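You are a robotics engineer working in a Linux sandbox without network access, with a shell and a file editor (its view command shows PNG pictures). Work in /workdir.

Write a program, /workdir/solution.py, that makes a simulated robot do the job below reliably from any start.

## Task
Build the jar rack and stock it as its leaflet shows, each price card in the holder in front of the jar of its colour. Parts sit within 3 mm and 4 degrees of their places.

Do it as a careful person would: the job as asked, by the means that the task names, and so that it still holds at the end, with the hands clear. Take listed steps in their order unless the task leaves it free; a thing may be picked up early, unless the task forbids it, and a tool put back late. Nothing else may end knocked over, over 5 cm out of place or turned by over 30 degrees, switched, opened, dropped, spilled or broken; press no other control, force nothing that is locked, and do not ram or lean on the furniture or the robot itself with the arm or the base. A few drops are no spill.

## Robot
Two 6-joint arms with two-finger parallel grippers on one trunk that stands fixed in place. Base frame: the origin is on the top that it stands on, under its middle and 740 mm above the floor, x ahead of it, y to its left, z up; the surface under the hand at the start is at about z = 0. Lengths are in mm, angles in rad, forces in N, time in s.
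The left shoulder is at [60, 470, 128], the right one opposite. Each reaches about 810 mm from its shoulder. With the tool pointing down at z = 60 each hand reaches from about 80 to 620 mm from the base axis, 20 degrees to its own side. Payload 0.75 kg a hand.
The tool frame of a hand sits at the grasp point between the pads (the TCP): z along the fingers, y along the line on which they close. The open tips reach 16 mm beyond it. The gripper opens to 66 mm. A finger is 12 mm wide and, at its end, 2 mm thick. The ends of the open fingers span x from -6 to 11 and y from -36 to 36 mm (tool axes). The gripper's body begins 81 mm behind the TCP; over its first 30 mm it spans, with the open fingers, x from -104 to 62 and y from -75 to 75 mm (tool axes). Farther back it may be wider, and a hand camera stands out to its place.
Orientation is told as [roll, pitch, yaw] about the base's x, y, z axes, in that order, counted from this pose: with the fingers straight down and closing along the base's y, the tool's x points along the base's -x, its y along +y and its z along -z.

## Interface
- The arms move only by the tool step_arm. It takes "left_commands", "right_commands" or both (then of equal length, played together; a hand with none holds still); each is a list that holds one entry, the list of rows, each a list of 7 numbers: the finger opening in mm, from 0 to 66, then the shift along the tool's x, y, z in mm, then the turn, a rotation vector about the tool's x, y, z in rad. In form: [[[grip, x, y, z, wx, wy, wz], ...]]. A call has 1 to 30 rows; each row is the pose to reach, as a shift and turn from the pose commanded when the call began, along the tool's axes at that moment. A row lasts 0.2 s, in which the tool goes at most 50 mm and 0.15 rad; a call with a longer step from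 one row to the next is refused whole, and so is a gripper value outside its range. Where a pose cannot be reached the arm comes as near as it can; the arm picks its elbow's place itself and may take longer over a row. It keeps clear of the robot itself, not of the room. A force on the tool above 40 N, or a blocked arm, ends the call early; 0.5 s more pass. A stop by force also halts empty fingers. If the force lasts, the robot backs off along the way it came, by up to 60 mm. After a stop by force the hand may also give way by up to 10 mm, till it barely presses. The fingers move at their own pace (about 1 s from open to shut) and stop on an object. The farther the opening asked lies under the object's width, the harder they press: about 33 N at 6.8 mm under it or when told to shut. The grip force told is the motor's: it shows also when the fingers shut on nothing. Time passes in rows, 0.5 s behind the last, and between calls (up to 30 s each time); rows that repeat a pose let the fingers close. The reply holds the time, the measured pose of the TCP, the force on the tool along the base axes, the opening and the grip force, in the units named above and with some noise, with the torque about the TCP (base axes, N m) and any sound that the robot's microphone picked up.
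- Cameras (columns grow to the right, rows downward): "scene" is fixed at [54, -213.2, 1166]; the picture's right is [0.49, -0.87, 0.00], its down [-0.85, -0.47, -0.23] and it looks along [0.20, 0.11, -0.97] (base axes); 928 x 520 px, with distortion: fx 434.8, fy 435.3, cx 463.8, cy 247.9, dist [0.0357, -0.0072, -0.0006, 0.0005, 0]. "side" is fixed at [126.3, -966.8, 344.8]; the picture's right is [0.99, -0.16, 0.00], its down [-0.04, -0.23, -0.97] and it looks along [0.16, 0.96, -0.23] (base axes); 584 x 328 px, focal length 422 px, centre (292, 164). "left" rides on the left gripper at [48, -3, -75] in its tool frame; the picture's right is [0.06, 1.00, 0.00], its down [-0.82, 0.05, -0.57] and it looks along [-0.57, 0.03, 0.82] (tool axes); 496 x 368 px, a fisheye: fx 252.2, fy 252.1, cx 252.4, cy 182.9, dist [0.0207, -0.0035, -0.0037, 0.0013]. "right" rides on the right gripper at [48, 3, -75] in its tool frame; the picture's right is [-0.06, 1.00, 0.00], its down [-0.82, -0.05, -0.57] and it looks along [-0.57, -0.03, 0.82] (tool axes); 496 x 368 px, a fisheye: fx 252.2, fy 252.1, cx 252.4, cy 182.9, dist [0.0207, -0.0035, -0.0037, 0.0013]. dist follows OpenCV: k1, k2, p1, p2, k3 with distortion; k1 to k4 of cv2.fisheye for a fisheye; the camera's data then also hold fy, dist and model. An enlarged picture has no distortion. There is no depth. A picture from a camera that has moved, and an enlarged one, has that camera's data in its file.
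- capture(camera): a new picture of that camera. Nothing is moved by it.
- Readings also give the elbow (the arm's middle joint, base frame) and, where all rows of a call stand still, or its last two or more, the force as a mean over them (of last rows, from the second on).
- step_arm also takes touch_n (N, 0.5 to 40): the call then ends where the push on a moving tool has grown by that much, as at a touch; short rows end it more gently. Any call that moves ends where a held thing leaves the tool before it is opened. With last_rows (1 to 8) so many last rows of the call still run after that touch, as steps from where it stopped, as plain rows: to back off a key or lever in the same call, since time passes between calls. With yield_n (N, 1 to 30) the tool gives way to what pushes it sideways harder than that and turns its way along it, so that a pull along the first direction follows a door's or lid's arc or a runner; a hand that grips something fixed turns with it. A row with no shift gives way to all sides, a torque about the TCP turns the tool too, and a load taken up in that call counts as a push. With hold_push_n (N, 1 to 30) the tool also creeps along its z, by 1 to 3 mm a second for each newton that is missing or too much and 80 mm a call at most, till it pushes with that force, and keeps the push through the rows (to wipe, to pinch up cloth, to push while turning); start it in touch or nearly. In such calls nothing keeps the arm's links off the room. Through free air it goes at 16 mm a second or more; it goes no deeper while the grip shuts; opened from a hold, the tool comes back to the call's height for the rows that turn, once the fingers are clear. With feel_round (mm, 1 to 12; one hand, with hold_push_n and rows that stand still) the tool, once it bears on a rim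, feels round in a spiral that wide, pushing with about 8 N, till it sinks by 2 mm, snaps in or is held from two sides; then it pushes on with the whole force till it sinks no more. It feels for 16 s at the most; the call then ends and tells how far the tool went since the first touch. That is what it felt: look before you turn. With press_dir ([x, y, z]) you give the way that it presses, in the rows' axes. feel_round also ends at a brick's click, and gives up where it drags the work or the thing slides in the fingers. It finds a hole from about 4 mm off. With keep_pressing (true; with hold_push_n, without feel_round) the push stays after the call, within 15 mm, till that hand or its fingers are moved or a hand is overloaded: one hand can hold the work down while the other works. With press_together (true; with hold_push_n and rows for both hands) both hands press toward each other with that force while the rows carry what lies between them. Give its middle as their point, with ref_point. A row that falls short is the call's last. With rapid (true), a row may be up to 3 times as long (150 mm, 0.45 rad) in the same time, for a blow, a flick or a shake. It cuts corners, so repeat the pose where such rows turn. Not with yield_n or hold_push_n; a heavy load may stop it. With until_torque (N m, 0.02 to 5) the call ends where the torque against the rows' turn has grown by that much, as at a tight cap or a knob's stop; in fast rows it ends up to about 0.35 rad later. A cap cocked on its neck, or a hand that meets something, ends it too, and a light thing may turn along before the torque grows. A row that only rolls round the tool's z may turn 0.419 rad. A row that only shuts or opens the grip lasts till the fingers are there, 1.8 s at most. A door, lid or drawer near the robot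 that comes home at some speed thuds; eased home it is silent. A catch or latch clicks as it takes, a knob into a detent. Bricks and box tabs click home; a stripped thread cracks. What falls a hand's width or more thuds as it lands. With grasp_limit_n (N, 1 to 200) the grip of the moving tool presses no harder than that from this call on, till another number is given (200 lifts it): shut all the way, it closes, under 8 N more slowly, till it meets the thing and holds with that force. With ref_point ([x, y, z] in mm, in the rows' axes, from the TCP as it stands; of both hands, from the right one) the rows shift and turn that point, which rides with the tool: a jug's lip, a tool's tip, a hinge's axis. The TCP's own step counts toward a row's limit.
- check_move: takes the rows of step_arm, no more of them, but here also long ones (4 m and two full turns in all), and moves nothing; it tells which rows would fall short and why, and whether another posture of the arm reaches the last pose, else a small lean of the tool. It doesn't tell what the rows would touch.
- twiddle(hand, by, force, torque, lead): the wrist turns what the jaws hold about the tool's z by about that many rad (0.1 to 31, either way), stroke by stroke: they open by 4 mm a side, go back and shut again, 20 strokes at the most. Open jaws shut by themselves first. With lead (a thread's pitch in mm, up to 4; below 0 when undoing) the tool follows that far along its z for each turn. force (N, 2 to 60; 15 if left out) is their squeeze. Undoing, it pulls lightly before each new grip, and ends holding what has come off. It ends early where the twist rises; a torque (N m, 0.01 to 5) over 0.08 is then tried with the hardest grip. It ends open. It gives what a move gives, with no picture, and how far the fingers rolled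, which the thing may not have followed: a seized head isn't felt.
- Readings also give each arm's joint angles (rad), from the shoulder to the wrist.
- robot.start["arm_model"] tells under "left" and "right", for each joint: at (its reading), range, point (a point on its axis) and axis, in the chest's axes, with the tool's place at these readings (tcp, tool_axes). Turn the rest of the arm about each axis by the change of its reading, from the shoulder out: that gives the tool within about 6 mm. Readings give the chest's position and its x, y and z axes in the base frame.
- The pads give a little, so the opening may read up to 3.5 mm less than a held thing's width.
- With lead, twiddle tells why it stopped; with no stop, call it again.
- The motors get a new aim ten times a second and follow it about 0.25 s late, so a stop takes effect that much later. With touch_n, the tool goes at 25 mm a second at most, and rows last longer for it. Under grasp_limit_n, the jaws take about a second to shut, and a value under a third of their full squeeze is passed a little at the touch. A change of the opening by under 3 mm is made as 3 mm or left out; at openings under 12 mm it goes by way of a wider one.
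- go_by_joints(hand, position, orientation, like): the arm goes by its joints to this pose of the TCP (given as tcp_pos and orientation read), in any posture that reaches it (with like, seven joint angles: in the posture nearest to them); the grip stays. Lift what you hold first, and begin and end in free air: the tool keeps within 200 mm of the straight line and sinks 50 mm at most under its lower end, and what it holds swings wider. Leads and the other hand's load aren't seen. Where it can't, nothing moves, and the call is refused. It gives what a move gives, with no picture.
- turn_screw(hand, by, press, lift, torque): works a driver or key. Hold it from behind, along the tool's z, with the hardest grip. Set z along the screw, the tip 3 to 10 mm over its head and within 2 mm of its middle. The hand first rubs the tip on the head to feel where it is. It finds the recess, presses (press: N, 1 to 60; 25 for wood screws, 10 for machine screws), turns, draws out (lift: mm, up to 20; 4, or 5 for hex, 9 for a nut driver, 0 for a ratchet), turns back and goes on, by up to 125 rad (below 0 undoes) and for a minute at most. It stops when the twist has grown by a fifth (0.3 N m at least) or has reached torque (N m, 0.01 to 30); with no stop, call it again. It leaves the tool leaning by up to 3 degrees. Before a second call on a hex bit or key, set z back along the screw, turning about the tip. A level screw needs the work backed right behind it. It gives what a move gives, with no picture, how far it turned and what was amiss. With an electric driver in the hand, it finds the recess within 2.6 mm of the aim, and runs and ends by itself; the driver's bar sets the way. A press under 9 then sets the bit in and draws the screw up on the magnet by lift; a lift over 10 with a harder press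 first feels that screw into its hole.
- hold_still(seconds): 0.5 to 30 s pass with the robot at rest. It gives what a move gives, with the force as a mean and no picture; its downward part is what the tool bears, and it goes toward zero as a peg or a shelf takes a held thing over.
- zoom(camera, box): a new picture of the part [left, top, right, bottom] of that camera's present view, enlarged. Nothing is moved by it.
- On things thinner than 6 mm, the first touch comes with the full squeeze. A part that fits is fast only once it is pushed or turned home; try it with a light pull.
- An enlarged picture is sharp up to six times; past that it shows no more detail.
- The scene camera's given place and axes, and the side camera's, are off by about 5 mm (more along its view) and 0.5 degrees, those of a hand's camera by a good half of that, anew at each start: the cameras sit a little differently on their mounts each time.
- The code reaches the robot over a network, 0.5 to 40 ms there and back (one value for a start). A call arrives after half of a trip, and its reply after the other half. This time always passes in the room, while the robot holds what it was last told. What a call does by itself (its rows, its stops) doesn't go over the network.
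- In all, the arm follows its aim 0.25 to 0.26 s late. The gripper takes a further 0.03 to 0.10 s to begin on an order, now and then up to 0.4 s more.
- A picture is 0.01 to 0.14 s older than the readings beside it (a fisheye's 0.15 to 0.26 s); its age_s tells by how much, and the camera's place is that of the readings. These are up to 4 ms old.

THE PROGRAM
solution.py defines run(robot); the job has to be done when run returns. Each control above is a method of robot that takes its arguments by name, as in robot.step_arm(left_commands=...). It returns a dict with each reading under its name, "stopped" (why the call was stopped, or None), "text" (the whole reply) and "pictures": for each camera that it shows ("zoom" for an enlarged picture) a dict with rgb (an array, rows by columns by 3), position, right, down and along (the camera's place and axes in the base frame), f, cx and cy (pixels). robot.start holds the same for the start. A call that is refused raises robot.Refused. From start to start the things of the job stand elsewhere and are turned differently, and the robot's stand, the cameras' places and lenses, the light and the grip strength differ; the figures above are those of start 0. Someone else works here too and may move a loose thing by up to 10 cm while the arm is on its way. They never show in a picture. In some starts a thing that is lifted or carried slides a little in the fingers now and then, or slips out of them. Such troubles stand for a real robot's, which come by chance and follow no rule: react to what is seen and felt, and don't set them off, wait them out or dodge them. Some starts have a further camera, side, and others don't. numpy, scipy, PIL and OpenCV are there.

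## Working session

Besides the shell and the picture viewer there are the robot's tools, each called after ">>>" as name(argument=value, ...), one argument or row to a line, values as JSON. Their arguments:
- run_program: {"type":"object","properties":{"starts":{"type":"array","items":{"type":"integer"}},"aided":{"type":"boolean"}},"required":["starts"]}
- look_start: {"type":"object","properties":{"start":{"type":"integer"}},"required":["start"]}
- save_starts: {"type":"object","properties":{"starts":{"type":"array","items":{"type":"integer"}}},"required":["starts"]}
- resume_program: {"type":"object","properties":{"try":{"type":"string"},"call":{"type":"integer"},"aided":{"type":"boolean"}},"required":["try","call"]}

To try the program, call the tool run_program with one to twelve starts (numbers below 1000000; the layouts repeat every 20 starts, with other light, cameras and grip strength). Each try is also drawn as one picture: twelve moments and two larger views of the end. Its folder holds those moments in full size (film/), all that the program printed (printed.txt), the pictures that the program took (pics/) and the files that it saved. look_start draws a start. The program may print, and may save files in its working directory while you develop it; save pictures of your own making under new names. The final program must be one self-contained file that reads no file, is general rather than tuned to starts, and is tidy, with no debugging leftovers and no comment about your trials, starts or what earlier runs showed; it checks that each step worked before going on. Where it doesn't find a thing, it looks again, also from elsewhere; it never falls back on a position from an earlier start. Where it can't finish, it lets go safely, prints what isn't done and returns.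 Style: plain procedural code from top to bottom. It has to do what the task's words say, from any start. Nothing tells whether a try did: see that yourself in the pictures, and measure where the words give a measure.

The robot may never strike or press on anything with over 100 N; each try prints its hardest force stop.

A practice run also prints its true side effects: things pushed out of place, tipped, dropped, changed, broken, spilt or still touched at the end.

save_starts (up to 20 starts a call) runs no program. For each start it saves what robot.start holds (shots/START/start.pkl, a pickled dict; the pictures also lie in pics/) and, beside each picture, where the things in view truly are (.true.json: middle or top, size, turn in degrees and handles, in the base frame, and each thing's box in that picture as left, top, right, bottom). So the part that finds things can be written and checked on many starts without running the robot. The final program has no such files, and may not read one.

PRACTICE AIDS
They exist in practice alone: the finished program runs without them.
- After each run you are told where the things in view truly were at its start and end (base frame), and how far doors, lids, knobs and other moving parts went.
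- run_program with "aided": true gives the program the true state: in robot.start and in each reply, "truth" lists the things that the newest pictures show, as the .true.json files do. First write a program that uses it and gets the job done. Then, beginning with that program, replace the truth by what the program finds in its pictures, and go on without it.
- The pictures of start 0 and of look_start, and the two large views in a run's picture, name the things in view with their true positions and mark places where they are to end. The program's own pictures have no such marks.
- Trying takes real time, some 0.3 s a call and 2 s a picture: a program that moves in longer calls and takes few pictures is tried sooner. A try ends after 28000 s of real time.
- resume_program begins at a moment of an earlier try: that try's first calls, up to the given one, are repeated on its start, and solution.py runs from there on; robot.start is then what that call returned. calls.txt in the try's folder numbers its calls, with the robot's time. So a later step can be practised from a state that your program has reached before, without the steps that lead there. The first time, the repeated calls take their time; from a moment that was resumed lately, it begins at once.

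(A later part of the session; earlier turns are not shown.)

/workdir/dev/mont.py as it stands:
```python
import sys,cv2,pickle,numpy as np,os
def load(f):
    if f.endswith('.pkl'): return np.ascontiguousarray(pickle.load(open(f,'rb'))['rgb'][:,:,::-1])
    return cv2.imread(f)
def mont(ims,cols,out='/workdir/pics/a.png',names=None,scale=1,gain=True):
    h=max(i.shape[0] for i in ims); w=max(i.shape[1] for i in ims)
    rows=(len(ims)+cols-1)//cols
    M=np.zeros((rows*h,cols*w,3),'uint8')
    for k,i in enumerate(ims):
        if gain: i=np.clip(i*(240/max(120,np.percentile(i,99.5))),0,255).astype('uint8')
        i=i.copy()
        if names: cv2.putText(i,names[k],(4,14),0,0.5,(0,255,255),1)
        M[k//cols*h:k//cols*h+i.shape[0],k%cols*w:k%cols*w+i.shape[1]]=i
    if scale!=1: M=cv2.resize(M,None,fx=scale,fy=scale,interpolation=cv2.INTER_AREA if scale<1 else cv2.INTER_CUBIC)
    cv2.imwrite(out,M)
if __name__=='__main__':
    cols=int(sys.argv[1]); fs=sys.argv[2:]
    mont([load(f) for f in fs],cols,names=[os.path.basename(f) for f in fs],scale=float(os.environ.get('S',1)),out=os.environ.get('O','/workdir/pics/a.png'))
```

>>> run_program(
  starts=[0,2,3,4,5,8,9,10,11,12,13,15],
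  aided=true,
)

```text
start 0: the program ran to its end; ended at 342 s after 231 calls; force stops 0; side effects: none; picture: runs/024_start0/film.png
truly, at the start (base frame, mm): jar rack base middle [227.0, 83.0, 15.0], turned 167.0 degrees; stepped side panel middle [535.0, 296.0, 104.0], turned -90.0 degrees; stepped side panel middle [535.0, 226.0, 104.0], turned -90.0 degrees; jar shelf middle [219.0, 369.0, 9.0], turned -92.0 degrees; jar shelf middle [344.0, 392.0, 9.0], turned -94.0 degrees; rack sign middle [475.0, 19.0, 36.0], turned -73.0 degrees; red sweet jar middle [320.0, -274.0, 30.0], turned -97.0 degrees; red price card middle [435.0, -336.0, 25.0], turned -90.0 degrees; yellow sweet jar middle [334.0, -81.0, 30.0], turned -112.0 degrees; yellow price card middle [477.0, -336.0, 25.0], turned -90.0 degrees; green sweet jar middle [216.0, -150.0, 30.0], turned -72.0 degrees; green price card middle [436.0, -200.0, 25.0], turned -90.0 degrees; purple sweet jar middle [143.0, -339.0, 30.0], turned -73.0 degrees; purple price card middle [478.0, -268.0, 25.0], turned -90.0 degrees; pink sweet jar middle [306.0, -382.0, 30.0], turned -84.0 degrees; pink price card middle [435.0, -268.0, 25.0], turned -90.0 degrees
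truly, at the end (base frame, mm): jar rack base middle [227.0, 83.0, 15.0], turned 167.0 degrees; stepped side panel middle [108.0, 111.0, 108.0], turned 167.0 degrees; stepped side panel middle [346.0, 56.0, 108.0], turned 167.0 degrees; jar shelf middle [238.0, 126.0, 57.0], turned 167.0 degrees; jar shelf middle [223.0, 63.0, 111.0], turned 167.0 degrees; rack sign middle [475.0, 19.0, 36.0], turned -73.0 degrees; red sweet jar middle [320.0, -274.0, 30.0], turned -97.0 degrees; red price card middle [435.0, -336.0, 25.0], turned -90.0 degrees; yellow sweet jar middle [334.0, -81.0, 30.0], turned -112.0 degrees; yellow price card middle [477.0, -336.0, 25.0], turned -90.0 degrees; green sweet jar middle [216.0, -150.0, 30.0], turned -72.0 degrees; green price card middle [436.0, -200.0, 25.0], turned -90.0 degrees; purple sweet jar middle [143.0, -339.0, 30.0], turned -73.0 degrees; purple price card middle [478.0, -268.0, 25.0], turned -90.0 degrees; pink sweet jar middle [306.0, -382.0, 30.0], turned -84.0 degrees; pink price card middle [435.0, -268.0, 25.0], turned -90.0 degrees
The panel 1 has slid in the fingers.
The panel 1 has slid in the fingers.
Setback: the sign is out of reach.
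Setback: the sign is out of reach.
Setback: the sign is out of reach.
Setback: the sign is out of reach.
Setback: the sign is out of reach.
<run_path>.Setback: the sign cannot be put in its place

start 2: the program ran to its end; ended at 1969 s after 1344 calls; force stops 1, the hardest at 40 N; side effects: none; picture: runs/024_start2/film.png
truly, at the start (base frame, mm): jar rack base middle [245.0, -20.0, 15.0], turned 157.0 degrees; stepped side panel middle [526.0, 247.0, 104.0], turned -97.0 degrees; stepped side panel middle [517.0, 178.0, 104.0], turned -97.0 degrees; jar shelf middle [326.0, 360.0, 9.0], turned 83.0 degrees; jar shelf middle [581.0, 339.0, 9.0], turned -3.0 degrees; rack sign middle [472.0, -17.0, 36.0], turned -80.0 degrees; red sweet jar middle [320.0, -335.0, 30.0], turned -95.0 degrees; red price card middle [419.0, -382.0, 25.0], turned -100.0 degrees; yellow sweet jar middle [198.0, -248.0, 30.0], turned -125.0 degrees; yellow price card middle [461.0, -389.0, 25.0], turned -100.0 degrees; green sweet jar middle [307.0, -202.0, 30.0], turned -110.0 degrees; green price card middle [442.0, -248.0, 25.0], turned -100.0 degrees; purple sweet jar middle [235.0, -433.0, 30.0], turned -71.0 degrees; purple price card middle [473.0, -322.0, 25.0], turned -100.0 degrees; pink sweet jar middle [312.0, -416.0, 30.0], turned -145.0 degrees; pink price card middle [430.0, -315.0, 25.0], turned -100.0 degrees
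truly, at the end (base frame, mm): jar rack base middle [245.0, -20.0, 15.0], turned 157.0 degrees; stepped side panel middle [132.0, 27.0, 108.0], turned 157.0 degrees; stepped side panel middle [357.0, -67.0, 108.0], turned 157.0 degrees; jar shelf middle [237.0, -40.0, 111.0], turned 157.0 degrees; jar shelf middle [262.0, 19.0, 57.0], turned 157.0 degrees; rack sign middle [220.0, -79.0, 197.0], turned 157.0 degrees; red sweet jar middle [326.0, -13.0, 86.0], turned 75.0 degrees; red price card middle [338.0, 14.0, 73.0], turned 157.0 degrees; yellow sweet jar middle [260.0, 15.0, 86.0], turned -35.0 degrees; yellow price card middle [271.0, 42.0, 73.0], turned 157.0 degrees; green sweet jar middle [193.0, 42.0, 86.0], turned 45.0 degrees; green price card middle [205.0, 69.0, 73.0], turned 157.0 degrees; purple sweet jar middle [302.0, -72.0, 140.0], turned -4.0 degrees; purple price card middle [313.0, -44.0, 127.0], turned 157.0 degrees; pink sweet jar middle [234.0, -43.0, 140.0], turned -152.0 degrees; pink price card middle [246.0, -16.0, 127.0], turned 157.0 degrees
The sign has slid in the fingers.
The sign has slid in the fingers.
The pink card has slid in the fingers.
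The blue card has slid in the fingers.
Setback: the red card is not where it was.
The red card has slid in the fingers.
The yellow card has slid in the fingers.
The green card has slid in the fingers.
The purple jar has slid in the fingers.
The blue jar has slid in the fingers.
Setback: the blue jar is not where it should be in the hand.
The blue jar has slid in the fingers.
Setback: the right hand was stopped on its way.
The base is not to be seen.
The blue jar has slid in the fingers.
The red jar has slid in the fingers.
Setback: the yellow card is not to be seen in its place.
The pink jar has slid in the fingers.
The green jar has slid in the fingers.
Setback: the green jar has slipped out of the fingers.
Setback: the left hand was stopped on its way.
The green jar has slid in the fingers.
The blue jar has slid in the fingers.
The yellow jar has slid in the fingers.
The yellow jar has slid in the fingers.
The yellow jar has slid in the fingers.
The yellow jar has slid in the fingers.
The yellow jar has slid in the fingers.

start 3: the program ran to its end; ended at 831 s after 588 calls; force stops 0; side effects: jr card blue is still touched; picture: runs/024_start3/film.png
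truly, at the start (base frame, mm): jar rack base middle [238.0, -155.0, 15.0], turned -170.0 degrees; stepped side panel middle [558.0, 171.0, 104.0], turned -81.0 degrees; stepped side panel middle [569.0, 102.0, 104.0], turned -81.0 degrees; jar shelf middle [126.0, 233.0, 9.0], turned 61.0 degrees; jar shelf middle [401.0, 187.0, 9.0], turned -91.0 degrees; rack sign middle [482.0, -115.0, 36.0], turned -96.0 degrees; red sweet jar middle [310.0, -403.0, 30.0], turned -89.0 degrees; red price card middle [404.0, -488.0, 25.0], turned -90.0 degrees; yellow sweet jar middle [176.0, -347.0, 30.0], turned -92.0 degrees; yellow price card middle [447.0, -488.0, 25.0], turned -90.0 degrees; green sweet jar middle [320.0, -334.0, 30.0], turned 94.0 degrees; green price card middle [403.0, -352.0, 25.0], turned -90.0 degrees; purple sweet jar middle [262.0, -528.0, 30.0], turned 34.0 degrees; purple price card middle [446.0, -420.0, 25.0], turned -90.0 degrees; pink sweet jar middle [342.0, -507.0, 30.0], turned -75.0 degrees; pink price card middle [404.0, -420.0, 25.0], turned -90.0 degrees
truly, at the end (base frame, mm): jar rack base middle [238.0, -156.0, 15.0], turned -169.0 degrees; stepped side panel middle [118.0, -179.0, 108.0], turned -169.0 degrees; stepped side panel middle [358.0, -134.0, 108.0], turned -169.0 degrees; jar shelf middle [230.0, -113.0, 57.0], turned -169.0 degrees; jar shelf middle [242.0, -177.0, 111.0], turned -169.0 degrees; rack sign middle [250.0, -218.0, 197.0], turned -169.0 degrees; red sweet jar middle [310.0, -403.0, 30.0], turned -89.0 degrees; red price card middle [402.0, -488.0, 25.0], turned -90.0 degrees; yellow sweet jar middle [176.0, -347.0, 30.0], turned -92.0 degrees; yellow price card middle [446.0, -488.0, 25.0], turned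 -90.0 degrees; green sweet jar middle [320.0, -334.0, 30.0], turned 94.0 degrees; green price card middle [403.0, -352.0, 25.0], turned -90.0 degrees; purple sweet jar middle [262.0, -528.0, 30.0], turned 34.0 degrees; purple price card middle [307.0, -139.0, 127.0], turned -170.0 degrees; pink sweet jar middle [342.0, -507.0, 30.0], turned -75.0 degrees; pink price card middle [237.0, -152.0, 127.0], turned -169.0 degrees
The panel 2 has slid in the fingers.
Setback: the panel 1 does not go into its place.
The shelf 1 has slid in the fingers.
Setback: the shelf 2 has slipped out of the fingers.
The sign has slid in the fingers.
The sign has slid in the fingers.
The sign has slid in the fingers.
The purple card has slid in the fingers.
The pink card has slid in the fingers.
The pink card has slid in the fingers.
Setback: the pink card is not where it should be in the hand.
The blue card has slid in the fingers.
Setback: the blue card is not where it should be in the hand.
Setback: the blue card is not where it should be in the hand.
The blue card has slid in the fingers.
Setback: the blue card is not where it should be in the hand.
Setback: the blue card is not where it should be in the hand.
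Setback: the blue card is not where it should be in the hand.
<run_path>.Setback: the blue card cannot be put in its place

start 4: the program ran to its end; ended at 362 s after 235 calls; force stops 0; side effects: none; picture: runs/024_start4/film.png
truly, at the start (base frame, mm): jar rack base middle [303.0, -20.0, 15.0], turned 49.0 degrees; stepped side panel middle [519.0, 295.0, 104.0], turned -68.0 degrees; stepped side panel middle [545.0, 230.0, 104.0], turned -68.0 degrees; jar shelf middle [206.0, 388.0, 9.0], turned 83.0 degrees; jar shelf middle [336.0, 328.0, 9.0], turned -105.0 degrees; rack sign middle [526.0, -1.0, 36.0], turned -93.0 degrees; red sweet jar middle [339.0, -296.0, 30.0], turned -87.0 degrees; red price card middle [447.0, -383.0, 25.0], turned -97.0 degrees; yellow sweet jar middle [236.0, -247.0, 30.0], turned -96.0 degrees; yellow price card middle [489.0, -388.0, 25.0], turned -97.0 degrees; green sweet jar middle [351.0, -223.0, 30.0], turned -83.0 degrees; green price card middle [463.0, -248.0, 25.0], turned -97.0 degrees; purple sweet jar middle [182.0, -370.0, 30.0], turned -124.0 degrees; purple price card middle [497.0, -320.0, 25.0], turned -97.0 degrees; pink sweet jar middle [357.0, -369.0, 30.0], turned 84.0 degrees; pink price card middle [455.0, -315.0, 25.0], turned -97.0 degrees
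truly, at the end (base frame, mm): jar rack base middle [303.0, -20.0, 15.0], turned 49.0 degrees; stepped side panel middle [382.0, 72.0, 108.0], turned 49.0 degrees; stepped side panel middle [223.0, -113.0, 108.0], turned 49.0 degrees; jar shelf middle [206.0, 388.0, 9.0], turned 83.0 degrees; jar shelf middle [336.0, 328.0, 9.0], turned -105.0 degrees; rack sign middle [526.0, -1.0, 36.0], turned -93.0 degrees; red sweet jar middle [339.0, -296.0, 30.0], turned -87.0 degrees; red price card middle [447.0, -383.0, 25.0], turned -97.0 degrees; yellow sweet jar middle [236.0, -247.0, 30.0], turned -96.0 degrees; yellow price card middle [489.0, -388.0, 25.0], turned -97.0 degrees; green sweet jar middle [351.0, -223.0, 30.0], turned -83.0 degrees; green price card middle [463.0, -248.0, 25.0], turned -97.0 degrees; purple sweet jar middle [182.0, -370.0, 30.0], turned -124.0 degrees; purple price card middle [497.0, -320.0, 25.0], turned -97.0 degrees; pink sweet jar middle [357.0, -369.0, 30.0], turned 84.0 degrees; pink price card middle [455.0, -315.0, 25.0], turned -97.0 degrees
The panel 2 has slid in the fingers.
The panel 1 has slid in the fingers.
Setback: the left hand was stopped on its way.
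Setback: the left hand was stopped on its way.
Setback: the left hand was stopped on its way.
Setback: the left hand was stopped on its way.
Setback: the left hand was stopped on its way.
<run_path>.Setback: the shelf 1 cannot be put in its place

start 5: the program ran to its end; ended at 726 s after 507 calls; force stops 0; side effects: jr card yellow is still touched; picture: runs/024_start5/film.png
truly, at the start (base frame, mm): jar rack base middle [317.0, -7.0, 15.0], turned 88.0 degrees; stepped side panel middle [530.0, 259.0, 104.0], turned -86.0 degrees; stepped side panel middle [535.0, 190.0, 104.0], turned -86.0 degrees; jar shelf middle [230.0, 402.0, 9.0], turned 77.0 degrees; jar shelf middle [361.0, 338.0, 9.0], turned -93.0 degrees; rack sign middle [454.0, -68.0, 36.0], turned -82.0 degrees; red sweet jar middle [329.0, -304.0, 30.0], turned -105.0 degrees; red price card middle [405.0, -410.0, 25.0], turned -85.0 degrees; yellow sweet jar middle [177.0, -193.0, 30.0], turned -115.0 degrees; yellow price card middle [447.0, -407.0, 25.0], turned -85.0 degrees; green sweet jar middle [250.0, -224.0, 30.0], turned -115.0 degrees; green price card middle [394.0, -274.0, 25.0], turned -85.0 degrees; purple sweet jar middle [134.0, -319.0, 30.0], turned 72.0 degrees; purple price card middle [442.0, -339.0, 25.0], turned -85.0 degrees; pink sweet jar middle [312.0, -391.0, 30.0], turned -111.0 degrees; pink price card middle [399.0, -342.0, 25.0], turned -85.0 degrees
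truly, at the end (base frame, mm): jar rack base middle [317.0, -7.0, 15.0], turned 88.0 degrees; stepped side panel middle [321.0, 115.0, 108.0], turned 88.0 degrees; stepped side panel middle [314.0, -128.0, 108.0], turned 88.0 degrees; jar shelf middle [298.0, -6.0, 111.0], turned 88.0 degrees; jar shelf middle [362.0, -8.0, 57.0], turned 88.0 degrees; rack sign middle [254.0, -4.0, 197.0], turned 88.0 degrees; red sweet jar middle [329.0, -304.0, 30.0], turned -105.0 degrees; red price card middle [384.0, -81.0, 73.0], turned 89.0 degrees; yellow sweet jar middle [177.0, -193.0, 30.0], turned -115.0 degrees; yellow price card middle [384.0, -9.0, 103.0], turned 88.0 degrees; green sweet jar middle [250.0, -224.0, 30.0], turned -115.0 degrees; green price card middle [382.0, -275.0, 25.0], turned -88.0 degrees; purple sweet jar middle [134.0, -319.0, 30.0], turned 72.0 degrees; purple price card middle [321.0, -79.0, 127.0], turned 88.0 degrees; pink sweet jar middle [312.0, -391.0, 30.0], turned -111.0 degrees; pink price card middle [323.0, -6.0, 127.0], turned 88.0 degrees
The panel 2 has slid in the fingers.
The shelf 1 has slid in the fingers.
The sign has slid in the fingers.
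Setback: the pink card is not where it was.
Setback: the pink card is not where it should be in the hand.
The blue card has slid in the fingers.
The red card has slid in the fingers.
The yellow card has slid in the fingers.
Setback: the yellow card is not where it should be in the hand.
Setback: no way to pass the yellow card to the other hand.
Setback: no way to pass the yellow card to the other hand.
Setback: no way to pass the yellow card to the other hand.
Setback: no way to pass the yellow card to the other hand.
<run_path>.Setback: the yellow card cannot be put in its place

start 8: the program ran to its end; ended at 973 s after 660 calls; force stops 0; side effects: none; picture: runs/024_start8/film.png
truly, at the start (base frame, mm): jar rack base middle [223.0, -2.0, 15.0], turned -168.0 degrees; stepped side panel middle [557.0, 267.0, 104.0], turned -105.0 degrees; stepped side panel middle [539.0, 200.0, 104.0], turned -105.0 degrees; jar shelf middle [216.0, 377.0, 9.0], turned 96.0 degrees; jar shelf middle [363.0, 351.0, 9.0], turned -100.0 degrees; rack sign middle [476.0, -47.0, 36.0], turned -82.0 degrees; red sweet jar middle [338.0, -304.0, 30.0], turned -79.0 degrees; red price card middle [394.0, -373.0, 25.0], turned -89.0 degrees; yellow sweet jar middle [253.0, -160.0, 30.0], turned -68.0 degrees; yellow price card middle [437.0, -373.0, 25.0], turned -89.0 degrees; green sweet jar middle [298.0, -230.0, 30.0], turned -96.0 degrees; green price card middle [393.0, -237.0, 25.0], turned -89.0 degrees; purple sweet jar middle [182.0, -351.0, 30.0], turned 129.0 degrees; purple price card middle [436.0, -305.0, 25.0], turned -89.0 degrees; pink sweet jar middle [291.0, -436.0, 30.0], turned -77.0 degrees; pink price card middle [394.0, -305.0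, 25.0], turned -89.0 degrees
truly, at the end (base frame, mm): jar rack base middle [222.0, -2.0, 15.0], turned -168.0 degrees; stepped side panel middle [103.0, -27.0, 108.0], turned -168.0 degrees; stepped side panel middle [342.0, 22.0, 108.0], turned -168.0 degrees; jar shelf middle [226.0, -22.0, 111.0], turned -168.0 degrees; jar shelf middle [213.0, 40.0, 57.0], turned -168.0 degrees; rack sign middle [235.0, -65.0, 197.0], turned -168.0 degrees; red sweet jar middle [338.0, -304.0, 30.0], turned -79.0 degrees; red price card middle [278.0, 80.0, 73.0], turned -168.0 degrees; yellow sweet jar middle [253.0, -160.0, 30.0], turned -68.0 degrees; yellow price card middle [208.0, 66.0, 73.0], turned -168.0 degrees; green sweet jar middle [298.0, -230.0, 30.0], turned -96.0 degrees; green price card middle [137.0, 51.0, 73.0], turned -168.0 degrees; purple sweet jar middle [268.0, -29.0, 144.0], turned 174.0 degrees; purple price card middle [291.0, 18.0, 127.0], turned -168.0 degrees; pink sweet jar middle [291.0, -436.0, 30.0], turned -77.0 degrees; pink price card middle [221.0, 3.0, 127.0], turned -168.0 degrees
The panel 1 has slid in the fingers.
Setback: the pink card is not where it was.
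The purple jar has slid in the fingers.
Setback: the purple jar is not to be seen in its place.
Setback: the right hand was stopped on its way.
Setback: the purple jar is not where it was.
Setback: the purple jar is not where it was.
Setback: the purple jar is not where it was.
<run_path>.Setback: the purple jar cannot be put in its place

start 9: the program ran to its end; ended at 185 s after 106 calls; force stops 0; side effects: jr side is still touched; picture: runs/024_start9/film.png
truly, at the start (base frame, mm): jar rack base middle [254.0, -64.0, 15.0], turned 129.0 degrees; stepped side panel middle [523.0, 192.0, 104.0], turned -97.0 degrees; stepped side panel middle [514.0, 122.0, 104.0], turned -97.0 degrees; jar shelf middle [197.0, 260.0, 9.0], turned -107.0 degrees; jar shelf middle [337.0, 275.0, 9.0], turned -80.0 degrees; rack sign middle [471.0, -102.0, 36.0], turned -98.0 degrees; red sweet jar middle [345.0, -354.0, 30.0], turned -120.0 degrees; red price card middle [437.0, -435.0, 25.0], turned -95.0 degrees; yellow sweet jar middle [196.0, -282.0, 30.0], turned -91.0 degrees; yellow price card middle [480.0, -439.0, 25.0], turned -95.0 degrees; green sweet jar middle [378.0, -277.0, 30.0], turned -100.0 degrees; green price card middle [449.0, -300.0, 25.0], turned -95.0 degrees; purple sweet jar middle [183.0, -398.0, 30.0], turned -78.0 degrees; purple price card middle [486.0, -371.0, 25.0], turned -95.0 degrees; pink sweet jar middle [304.0, -439.0, 30.0], turned -118.0 degrees; pink price card middle [443.0, -368.0, 25.0], turned -95.0 degrees
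truly, at the end (base frame, mm): jar rack base middle [254.0, -64.0, 15.0], turned 129.0 degrees; stepped side panel middle [522.0, 192.0, 104.0], turned -97.0 degrees; stepped side panel middle [254.0, -37.0, 184.0], turned 162.0 degrees; jar shelf middle [197.0, 260.0, 9.0], turned -107.0 degrees; jar shelf middle [337.0, 275.0, 9.0], turned -80.0 degrees; rack sign middle [471.0, -102.0, 36.0], turned -98.0 degrees; red sweet jar middle [345.0, -354.0, 30.0], turned -120.0 degrees; red price card middle [437.0, -435.0, 25.0], turned -95.0 degrees; yellow sweet jar middle [196.0, -282.0, 30.0], turned -91.0 degrees; yellow price card middle [480.0, -439.0, 25.0], turned -95.0 degrees; green sweet jar middle [378.0, -277.0, 30.0], turned -100.0 degrees; green price card middle [449.0, -300.0, 25.0], turned -95.0 degrees; purple sweet jar middle [183.0, -398.0, 30.0], turned -78.0 degrees; purple price card middle [486.0, -371.0, 25.0], turned -95.0 degrees; pink sweet jar middle [304.0, -439.0, 30.0], turned -118.0 degrees; pink price card middle [443.0, -368.0, 25.0], turned -95.0 degrees
The panel 2 has slid in the fingers.
Setback: the left hand was stopped on its way.
Setback: the left hand was stopped on its way.
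Setback: the left hand was stopped on its way.
Setback: the left hand was stopped on its way.
Setback: the left hand was stopped on its way.
<run_path>.Setback: the panel 2 cannot be put in its place

start 10: the program ran to its end; ended at 614 s after 436 calls; force stops 0; side effects: jr card pink is still touched; picture: runs/024_start10/film.png
truly, at the start (base frame, mm): jar rack base middle [204.0, -25.0, 15.0], turned 96.0 degrees; stepped side panel middle [502.0, 255.0, 104.0], turned -63.0 degrees; stepped side panel middle [534.0, 192.0, 104.0], turned -63.0 degrees; jar shelf middle [172.0, 292.0, 9.0], turned -101.0 degrees; jar shelf middle [325.0, 352.0, 9.0], turned -71.0 degrees; rack sign middle [420.0, -13.0, 36.0], turned -66.0 degrees; red sweet jar middle [346.0, -294.0, 30.0], turned -90.0 degrees; red price card middle [416.0, -345.0, 25.0], turned -117.0 degrees; yellow sweet jar middle [197.0, -232.0, 30.0], turned -93.0 degrees; yellow price card middle [454.0, -364.0, 25.0], turned -117.0 degrees; green sweet jar middle [311.0, -221.0, 30.0], turned 110.0 degrees; green price card middle [479.0, -224.0, 25.0], turned -117.0 degrees; purple sweet jar middle [104.0, -292.0, 30.0], turned 62.0 degrees; purple price card middle [485.0, -304.0, 25.0], turned -117.0 degrees; pink sweet jar middle [318.0, -425.0, 30.0], turned -100.0 degrees; pink price card middle [447.0, -284.0, 25.0], turned -117.0 degrees
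truly, at the end (base frame, mm): jar rack base middle [204.0, -25.0, 15.0], turned 96.0 degrees; stepped side panel middle [191.0, 96.0, 108.0], turned 96.0 degrees; stepped side panel middle [218.0, -146.0, 108.0], turned 96.0 degrees; jar shelf middle [248.0, -20.0, 57.0], turned 96.0 degrees; jar shelf middle [186.0, -27.0, 111.0], turned 96.0 degrees; rack sign middle [141.0, -32.0, 197.0], turned 96.0 degrees; red sweet jar middle [346.0, -294.0, 30.0], turned -90.0 degrees; red price card middle [416.0, -345.0, 25.0], turned -118.0 degrees; yellow sweet jar middle [197.0, -232.0, 30.0], turned -93.0 degrees; yellow price card middle [453.0, -365.0, 25.0], turned -118.0 degrees; green sweet jar middle [311.0, -221.0, 30.0], turned 110.0 degrees; green price card middle [481.0, -225.0, 25.0], turned -118.0 degrees; purple sweet jar middle [104.0, -292.0, 30.0], turned 62.0 degrees; purple price card middle [218.0, -96.0, 132.0], turned 96.0 degrees; pink sweet jar middle [318.0, -425.0, 30.0], turned -100.0 degrees; pink price card middle [210.0, -36.0, 228.0], turned 98.0 degrees
The panel 2 has slid in the fingers.
The panel 1 has slid in the fingers.
The pink card has slid in the fingers.
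The pink card has slid in the fingers.
Setback: the pink card is not where it should be in the hand.
The pink card has slid in the fingers.
Setback: the pink card is not where it should be in the hand.
The pink card has slid in the fingers.
Setback: the pink card is not where it should be in the hand.
The pink card has slid in the fingers.
Setback: the pink card is not where it should be in the hand.
Setback: the pink card is not where it should be in the hand.
<run_path>.Setback: the pink card cannot be put in its place

start 11: the program ran to its end; ended at 576 s after 413 calls; force stops 0; side effects: jr card purple is still touched; picture: runs/024_start11/film.png
truly, at the start (base frame, mm): jar rack base middle [202.0, -193.0, 15.0], turned 5.0 degrees; stepped side panel middle [517.0, 209.0, 104.0], turned -110.0 degrees; stepped side panel middle [493.0, 143.0, 104.0], turned -110.0 degrees; jar shelf middle [240.0, -1.0, 9.0], turned 7.0 degrees; jar shelf middle [306.0, 224.0, 9.0], turned -87.0 degrees; rack sign middle [537.0, -72.0, 36.0], turned -58.0 degrees; red sweet jar middle [328.0, -405.0, 30.0], turned -85.0 degrees; red price card middle [473.0, -496.0, 25.0], turned -68.0 degrees; yellow sweet jar middle [180.0, -344.0, 30.0], turned -105.0 degrees; yellow price card middle [513.0, -480.0, 25.0], turned -68.0 degrees; green sweet jar middle [405.0, -239.0, 30.0], turned -91.0 degrees; green price card middle [423.0, -369.0, 25.0], turned -68.0 degrees; purple sweet jar middle [225.0, -502.0, 30.0], turned -94.0 degrees; purple price card middle [488.0, -417.0, 25.0], turned -68.0 degrees; pink sweet jar middle [322.0, -529.0, 30.0], turned -103.0 degrees; pink price card middle [448.0, -432.0, 25.0], turned -68.0 degrees
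truly, at the end (base frame, mm): jar rack base middle [202.0, -193.0, 15.0], turned 5.0 degrees; stepped side panel middle [323.0, -182.0, 108.0], turned 5.0 degrees; stepped side panel middle [80.0, -203.0, 108.0], turned 5.0 degrees; jar shelf middle [201.0, -173.0, 111.0], turned 5.0 degrees; jar shelf middle [206.0, -236.0, 57.0], turned 5.0 degrees; rack sign middle [196.0, -129.0, 197.0], turned 5.0 degrees; red sweet jar middle [328.0, -405.0, 30.0], turned -85.0 degrees; red price card middle [473.0, -496.0, 25.0], turned -68.0 degrees; yellow sweet jar middle [180.0, -344.0, 30.0], turned -105.0 degrees; yellow price card middle [512.0, -480.0, 25.0], turned -68.0 degrees; green sweet jar middle [405.0, -239.0, 30.0], turned -91.0 degrees; green price card middle [422.0, -369.0, 25.0], turned -68.0 degrees; purple sweet jar middle [225.0, -502.0, 30.0], turned -94.0 degrees; purple price card middle [130.0, -205.0, 174.0], turned 5.0 degrees; pink sweet jar middle [322.0, -529.0, 30.0], turned -103.0 degrees; pink price card middle [447.0, -433.0, 25.0], turned -68.0 degrees
The sign has slid in the fingers.
The sign has slid in the fingers.
The purple card has slid in the fingers.
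Setback: the purple card is not where it should be in the hand.
Setback: the purple card is not where it should be in the hand.
Setback: the purple card is not where it should be in the hand.
Setback: the purple card is not where it should be in the hand.
Setback: the purple card is not where it should be in the hand.
<run_path>.Setback: the purple card cannot be put in its place

start 12: the program ran to its end; ended at 135 s after 68 calls; force stops 0; side effects: none; picture: runs/024_start12/film.png
truly, at the start (base frame, mm): jar rack base middle [213.0, -208.0, 15.0], turned 144.0 degrees; stepped side panel middle [489.0, 109.0, 104.0], turned -69.0 degrees; stepped side panel middle [514.0, 44.0, 104.0], turned -69.0 degrees; jar shelf middle [162.0, 135.0, 9.0], turned -85.0 degrees; jar shelf middle [316.0, 152.0, 9.0], turned -108.0 degrees; rack sign middle [502.0, -178.0, 36.0], turned -68.0 degrees; red sweet jar middle [356.0, -500.0, 30.0], turned -68.0 degrees; red price card middle [448.0, -601.0, 25.0], turned -85.0 degrees; yellow sweet jar middle [227.0, -429.0, 30.0], turned 56.0 degrees; yellow price card middle [491.0, -598.0, 25.0], turned -85.0 degrees; green sweet jar middle [347.0, -407.0, 30.0], turned -111.0 degrees; green price card middle [437.0, -466.0, 25.0], turned -85.0 degrees; purple sweet jar middle [244.0, -616.0, 30.0], turned -69.0 degrees; purple price card middle [485.0, -530.0, 25.0], turned -85.0 degrees; pink sweet jar middle [371.0, -587.0, 30.0], turned -110.0 degrees; pink price card middle [443.0, -534.0, 25.0], turned -85.0 degrees
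truly, at the end (base frame, mm): jar rack base middle [213.0, -208.0, 15.0], turned 144.0 degrees; stepped side panel middle [489.0, 109.0, 104.0], turned -69.0 degrees; stepped side panel middle [514.0, 44.0, 104.0], turned -69.0 degrees; jar shelf middle [162.0, 135.0, 9.0], turned -85.0 degrees; jar shelf middle [316.0, 152.0, 9.0], turned -108.0 degrees; rack sign middle [502.0, -178.0, 36.0], turned -68.0 degrees; red sweet jar middle [356.0, -500.0, 30.0], turned -68.0 degrees; red price card middle [448.0, -601.0, 25.0], turned -85.0 degrees; yellow sweet jar middle [227.0, -429.0, 30.0], turned 56.0 degrees; yellow price card middle [491.0, -598.0, 25.0], turned -85.0 degrees; green sweet jar middle [347.0, -407.0, 30.0], turned -111.0 degrees; green price card middle [437.0, -466.0, 25.0], turned -85.0 degrees; purple sweet jar middle [244.0, -616.0, 30.0], turned -69.0 degrees; purple price card middle [485.0, -530.0, 25.0], turned -85.0 degrees; pink sweet jar middle [371.0, -587.0, 30.0], turned -110.0 degrees; pink price card middle [443.0, -534.0, 25.0], turned -85.0 degrees
ValueError: attempt to get argmin of an empty sequence

start 13: the program ran to its end; ended at 275 s after 179 calls; force stops 0; side effects: none; picture: runs/024_start13/film.png
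truly, at the start (base frame, mm): jar rack base middle [351.0, -10.0, 15.0], turned -89.0 degrees; stepped side panel middle [516.0, 266.0, 104.0], turned -85.0 degrees; stepped side panel middle [522.0, 196.0, 104.0], turned -85.0 degrees; jar shelf middle [151.0, 87.0, 9.0], turned 96.0 degrees; jar shelf middle [374.0, 427.0, 9.0], turned -153.0 degrees; rack sign middle [503.0, -77.0, 36.0], turned -85.0 degrees; red sweet jar middle [317.0, -327.0, 30.0], turned -110.0 degrees; red price card middle [451.0, -410.0, 25.0], turned -87.0 degrees; yellow sweet jar middle [162.0, -136.0, 30.0], turned -124.0 degrees; yellow price card middle [493.0, -408.0, 25.0], turned -87.0 degrees; green sweet jar middle [346.0, -226.0, 30.0], turned -114.0 degrees; green price card middle [444.0, -274.0, 25.0], turned -87.0 degrees; purple sweet jar middle [184.0, -281.0, 30.0], turned -122.0 degrees; purple price card middle [490.0, -340.0, 25.0], turned -87.0 degrees; pink sweet jar middle [262.0, -416.0, 30.0], turned -87.0 degrees; pink price card middle [447.0, -342.0, 25.0], turned -87.0 degrees
truly, at the end (base frame, mm): jar rack base middle [351.0, -10.0, 15.0], turned -89.0 degrees; stepped side panel middle [516.0, 266.0, 104.0], turned -85.0 degrees; stepped side panel middle [522.0, 196.0, 104.0], turned -85.0 degrees; jar shelf middle [151.0, 87.0, 9.0], turned 96.0 degrees; jar shelf middle [374.0, 427.0, 9.0], turned -153.0 degrees; rack sign middle [503.0, -77.0, 36.0], turned -85.0 degrees; red sweet jar middle [317.0, -327.0, 30.0], turned -110.0 degrees; red price card middle [451.0, -410.0, 25.0], turned -87.0 degrees; yellow sweet jar middle [162.0, -136.0, 30.0], turned -124.0 degrees; yellow price card middle [493.0, -408.0, 25.0], turned -87.0 degrees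; green sweet jar middle [346.0, -226.0, 30.0], turned -114.0 degrees; green price card middle [444.0, -274.0, 25.0], turned -87.0 degrees; purple sweet jar middle [184.0, -281.0, 30.0], turned -122.0 degrees; purple price card middle [490.0, -340.0, 25.0], turned -87.0 degrees; pink sweet jar middle [262.0, -416.0, 30.0], turned -87.0 degrees; pink price card middle [447.0, -342.0, 25.0], turned -87.0 degrees
The base is not to be seen.
Setback: the panel 2 is out of reach.
The base is not to be seen.
Setback: the panel 2 is out of reach.
The base is not to be seen.
Setback: the panel 2 is out of reach.
The base is not to be seen.
Setback: the panel 2 is out of reach.
The base is not to be seen.
Setback: the panel 2 is out of reach.
<run_path>.Setback: the panel 2 cannot be put in its place

start 15: the program ran to its end; ended at 544 s after 364 calls; force stops 0; side effects: none; picture: runs/024_start15/film.png
truly, at the start (base frame, mm): jar rack base middle [311.0, -136.0, 15.0], turned 6.0 degrees; stepped side panel middle [548.0, 165.0, 104.0], turned -65.0 degrees; stepped side panel middle [578.0, 101.0, 104.0], turned -65.0 degrees; jar shelf middle [123.0, 193.0, 9.0], turned 152.0 degrees; jar shelf middle [384.0, 163.0, 9.0], turned -81.0 degrees; rack sign middle [522.0, -123.0, 36.0], turned -90.0 degrees; red sweet jar middle [368.0, -409.0, 30.0], turned 34.0 degrees; red price card middle [456.0, -473.0, 25.0], turned -80.0 degrees; yellow sweet jar middle [269.0, -310.0, 30.0], turned -89.0 degrees; yellow price card middle [498.0, -465.0, 25.0], turned -80.0 degrees; green sweet jar middle [364.0, -335.0, 30.0], turned -79.0 degrees; green price card middle [432.0, -339.0, 25.0], turned -80.0 degrees; purple sweet jar middle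 [251.0, -511.0, 30.0], turned -117.0 degrees; purple price card middle [486.0, -398.0, 25.0], turned -80.0 degrees; pink sweet jar middle [351.0, -500.0, 30.0], turned -87.0 degrees; pink price card middle [444.0, -406.0, 25.0], turned -80.0 degrees
truly, at the end (base frame, mm): jar rack base middle [311.0, -136.0, 15.0], turned 6.0 degrees; stepped side panel middle [432.0, -123.0, 108.0], turned 6.0 degrees; stepped side panel middle [189.0, -149.0, 108.0], turned 6.0 degrees; jar shelf middle [316.0, -180.0, 57.0], turned 6.0 degrees; jar shelf middle [309.0, -115.0, 111.0], turned 6.0 degrees; rack sign middle [522.0, -123.0, 36.0], turned -90.0 degrees; red sweet jar middle [368.0, -409.0, 30.0], turned 34.0 degrees; red price card middle [456.0, -473.0, 25.0], turned -80.0 degrees; yellow sweet jar middle [269.0, -310.0, 30.0], turned -89.0 degrees; yellow price card middle [498.0, -465.0, 25.0], turned -80.0 degrees; green sweet jar middle [364.0, -335.0, 30.0], turned -79.0 degrees; green price card middle [432.0, -339.0, 25.0], turned -80.0 degrees; purple sweet jar middle [251.0, -511.0, 30.0], turned -117.0 degrees; purple price card middle [486.0, -398.0, 25.0], turned -80.0 degrees; pink sweet jar middle [351.0, -500.0, 30.0], turned -87.0 degrees; pink price card middle [444.0, -406.0, 25.0], turned -80.0 degrees
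The panel 2 has slid in the fingers.
Setback: the shelf 1 is not where it was.
The shelf 2 has slid in the fingers.
The shelf 2 has slid in the fingers.
Setback: the sign is out of reach.
Setback: the sign is out of reach.
Setback: the sign is out of reach.
Setback: the sign is out of reach.
Setback: the sign is out of reach.
<run_path>.Setback: the sign cannot be put in its place
```

```bash
cd /workdir; for s in 0 3 5 10 11 15; do echo "== $s"; grep -B3 "SLID" runs/024_start$s/log.txt | grep "find\|SLID" | cut -c1-150 | awk '{$2=""; printf "%s", $0; if ($0 ~ /SLID/) print ""}' | sed 's/  */ /g' | head -12; done
```

```text
== 0
119 find panel 1 0.71/86 0.84/83 0.83/83 0.84/83 0.84/83 0.84/82 0.45/30 0.63/85119 SLID 5 6.90 [-59.5 0. 55.3] [-0.3 13.2 -0.1] [-5.7 -0.3 5.7]
122 find panel 1 0.47/81 0.85/62 0.84/65 0.75/76 0.80/64 0.69/67 0.38/52 0.54/81122 SLID 2 6.90 [-55.6 0.1 84.2] [ 0.4 2.7 -0.1] [ 2.2 0.9 -8. ]
== 3
75 find panel 2 0.17/82 0.82/87 0.82/87 0.51/94 0.85/88 0.84/87 0.54/69 0.77/8375 SLID 4 7.00 [64.4 0.3 38.8] [ -0.1 -10.1 -0.3] [ 0.6 -1. -0.9]
244 find shelf 1 0.54/181 0.84/186 0.84/185 0.40/181 0.83/186 0.84/185 0.84/185 0.84/185244 SLID 5 57.20 [-5.5 0.2 22.5] [ 0.4 14.4 0. ] [ 1.4 -0.1 -1.3]
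378 find sign 0.76/39 0.70/41 0.78/37 0.78/35 0.92/62 0.78/37 0.84/61 0.57/50378 SLID 4 2.90 [ 2.1 0. 50. ] [ 0.1 -1.6 0.7] [-0.7 0.4 1.8]
382 find sign 0.53/62 0.70/60 0.61/60 0.60/61 0.59/62 0.66/65 0.53/58 0.54/69382 SLID 1 2.90 [ 0. 0.3 51.8] [-0.3 2.7 -0.5] [-0.3 -0.3 -4.9]
390 find sign 0.62/40 0.63/41 0.70/37 0.68/60 0.49/36 0.73/51 0.62/58 0.68/58390 SLID 5 2.90 [-14.3 -0.1 46.9] [ 0.2 2.8 -0.4] [ 0.4 0. -1.1]
440 find purple card 0.65/13 0.66/13 0.58/13 0.72/19 0.53/15 0.70/12 0.38/24 0.77/13440 SLID 3 0.40 [ 1.3 -0.4 62. ] [ 0.7 0.1 -0.1] [-0.1 -0.3 -1.8]
476 find pink card 0.78/12 0.77/13 0.91/14 0.81/20 0.69/14 0.92/15 0.54/23 0.93/14476 SLID 5 0.40 [-8.2 0. 44.2] [ 0.6 1. -0.7] [-0.6 -0.6 -3.1]
479 find pink card 0.70/11 0.70/11 0.76/9 0.69/16 0.80/10 0.77/13 0.64/14 0.76/9479 SLID 5 0.40 [-17.4 -0.9 43.1] [-0.2 0.2 0.1] [0.2 0.1 0. ]
553 find blue card 0.34/11 0.72/9 0.77/9 0.73/13 0.51/14 0.80/9 0.43/18 0.82/10553 SLID 3 0.40 [-0.9 0. 67.1] [ 0.2 -0. 0. ] [-0. -0.1 -0.4]
571 find blue card 0.81/10 0.81/10 0.87/17 0.81/18 0.74/21 0.92/10 0.64/26 0.00/0571 SLID 2 0.40 [-4.8 -0.1 75.6] [0.2 0.1 0.1] [ 0. -0.1 -0.7]
== 5
77 find panel 2 0.57/43 0.71/42 0.72/46 0.60/74 0.29/24 0.69/63 0.35/72 0.39/4577 SLID 5 7.00 [-63.5 -0. 54.1] [ 0.5 15.5 -0.4] [-1.5 -0.8 -1.9]
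175 find shelf 1 0.37/173 0.83/179 0.83/179 0.39/171 0.84/178 0.83/179 0.82/180 0.83/179175 SLID 4 57.10 [-1.5 0.8 23.4] [ -0.2 -14.1 -0.1] [ 4. -2. -4.2]
257 find sign 0.10/37 0.77/38 0.81/38 0.82/38 0.77/38 0.75/42 0.13/36 0.59/43257 SLID 3 2.70 [-23.2 -0.2 64.2] [ 0.1 -0.1 0. ] [-0. -0.1 -1.9]
390 find blue card 0.75/10 0.90/11 0.72/10 0.55/11 0.93/8 0.73/6 0.60/13 0.00/0390 SLID 1 0.30 [-3. -0.4 45.8] [-0.3 2.3 0.5] [-1.8 0.6 5. ]
457 find red card 0.55/12 0.42/10 0.81/10 0.63/12 0.72/14 0.72/10 0.48/17 0.85/10457 SLID 4 0.30 [ 7.8 0.2 44.4] [-0.4 -2.6 0.6] [-1. 0.3 3. ]
492 find yellow card 0.73/11 0.77/13 0.75/9 0.00/9 0.54/12 0.84/12 0.39/21 0.90/13492 SLID 7 0.30 [-24.9 0.2 35.3] [ 1.1 3.3 -0.9] [ 3. -0.7 -4.9]
== 10
100 find panel 2 0.69/68 0.80/94 0.81/88 0.85/59 0.87/58 0.77/93 0.80/53 0.48/59100 SLID 1 7.10 [ 45.5 0.2 163. ] [ 0.1 -0.4 0.5] [ 2. 1.1 -1.9]
138 find panel 1 0.16/78 0.85/79 0.84/81 0.79/83 0.75/78 0.69/78 0.00/0 0.48/90138 SLID 1 7.10 [-21.5 -0. 69.8] [ 0.2 -0. 0.1] [-1.3 1. -0.2]
402 find pink card 0.51/13 0.60/14 0.67/14 0.69/12 0.48/17 0.60/11 0.39/29 0.56/10402 SLID 2 0.30 [ 0.6 0.3 52.9] [ 0.2 -0.8 -0.7] [ 1.3 -0.4 -3.4]
406 find pink card 0.56/13 0.46/13 0.53/11 0.69/18 0.61/14 0.48/10 0.32/22 0.54/12406 SLID 3 0.30 [ 1.7 -0.3 72.6] [ 0.9 -3. -0.1] [-4. -0.4 -4.5]
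413 find pink card 0.64/11 0.62/10 0.74/19 0.77/19 0.60/12 0.58/6 0.30/31 0.00/0413 SLID 3 0.30 [-8.2 -1.8 90.6] [ 0.6 -3.5 0.3] [-1.9 -0.2 -2.4]
420 find pink card 0.77/15 0.85/15 0.82/17 0.84/16 0.74/25 0.80/10 0.36/35 0.00/0420 SLID 4 0.30 [ 4.3 -3.2 92.6] [-0.3 -1.5 0.9] [-0.3 0.1 -0.8]
426 find pink card 0.67/18 0.81/18 0.76/20 0.80/19 0.51/35 0.81/10 0.30/38 0.00/0426 SLID 3 0.30 [ -7.2 -2.8 113.9] [0.3 0.7 0.5] [ 1.3 -0.2 -1.7]
== 11
308 find sign 0.52/40 0.58/39 0.64/38 0.58/30 0.61/39 0.68/36 0.51/39 0.62/42308 SLID 5 2.90 [-9.9 0. 71.9] [-0.6 3.1 0.6] [ 1.7 0.2 -1.7]
336 find sign 0.63/36 0.71/35 0.79/38 0.76/37 0.70/35 0.72/40 0.63/55 0.67/42336 SLID 2 2.90 [-1.1 0.3 55.4] [-0.1 1.4 -0.5] [-0.3 -0.3 -3.6]
377 find purple card 0.79/12 0.78/12 0.81/11 0.84/19 0.62/15 0.70/9 0.51/25 0.87/14377 SLID 3 0.50 [ 0.2 0. 65.3] [0.7 0. 0.1] [-0.1 -0.3 -2. ]
== 15
71 find panel 2 0.60/80 0.84/80 0.89/82 0.53/90 0.86/83 0.83/81 0.43/39 0.71/8071 SLID 2 7.00 [64.4 0. 49.9] [-0.6 6.3 0.3] [-1.8 -0.2 4.5]
288 find shelf 2 0.30/195 0.86/188 0.86/188 0.86/188 0.86/188 0.86/188 0.53/185 0.86/189288 SLID 7 56.60 [-6.3 -0.3 21.7] [ 1.2 31.6 0.2] [-5. 1.4 1.1]
325 find shelf 2 0.48/154 0.38/154 0.84/149 0.83/148 0.43/174 0.34/164 0.43/159 0.41/148325 SLID 2 56.30 [ 0. 0.7 30.7] [-0.1 0.4 0.3] [ 0.3 -2.7 -6.2]
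```

```bash
cd /workdir; f(){ grep -A1 "^ *$2 .*find" runs/024_start$1/log.txt | grep " pic " | awk '{printf "runs/024_start'$1'/v%03d.jpg ", $4}'; }; S=0.75 python3 dev/mont.py 4 $(f 3 378) $(f 3 440) $(f 3 476) $(f 5 257) $(f 10 402) $(f 11 377) $(f 11 308) $(f 0 122)
```

```text
(no output)
```

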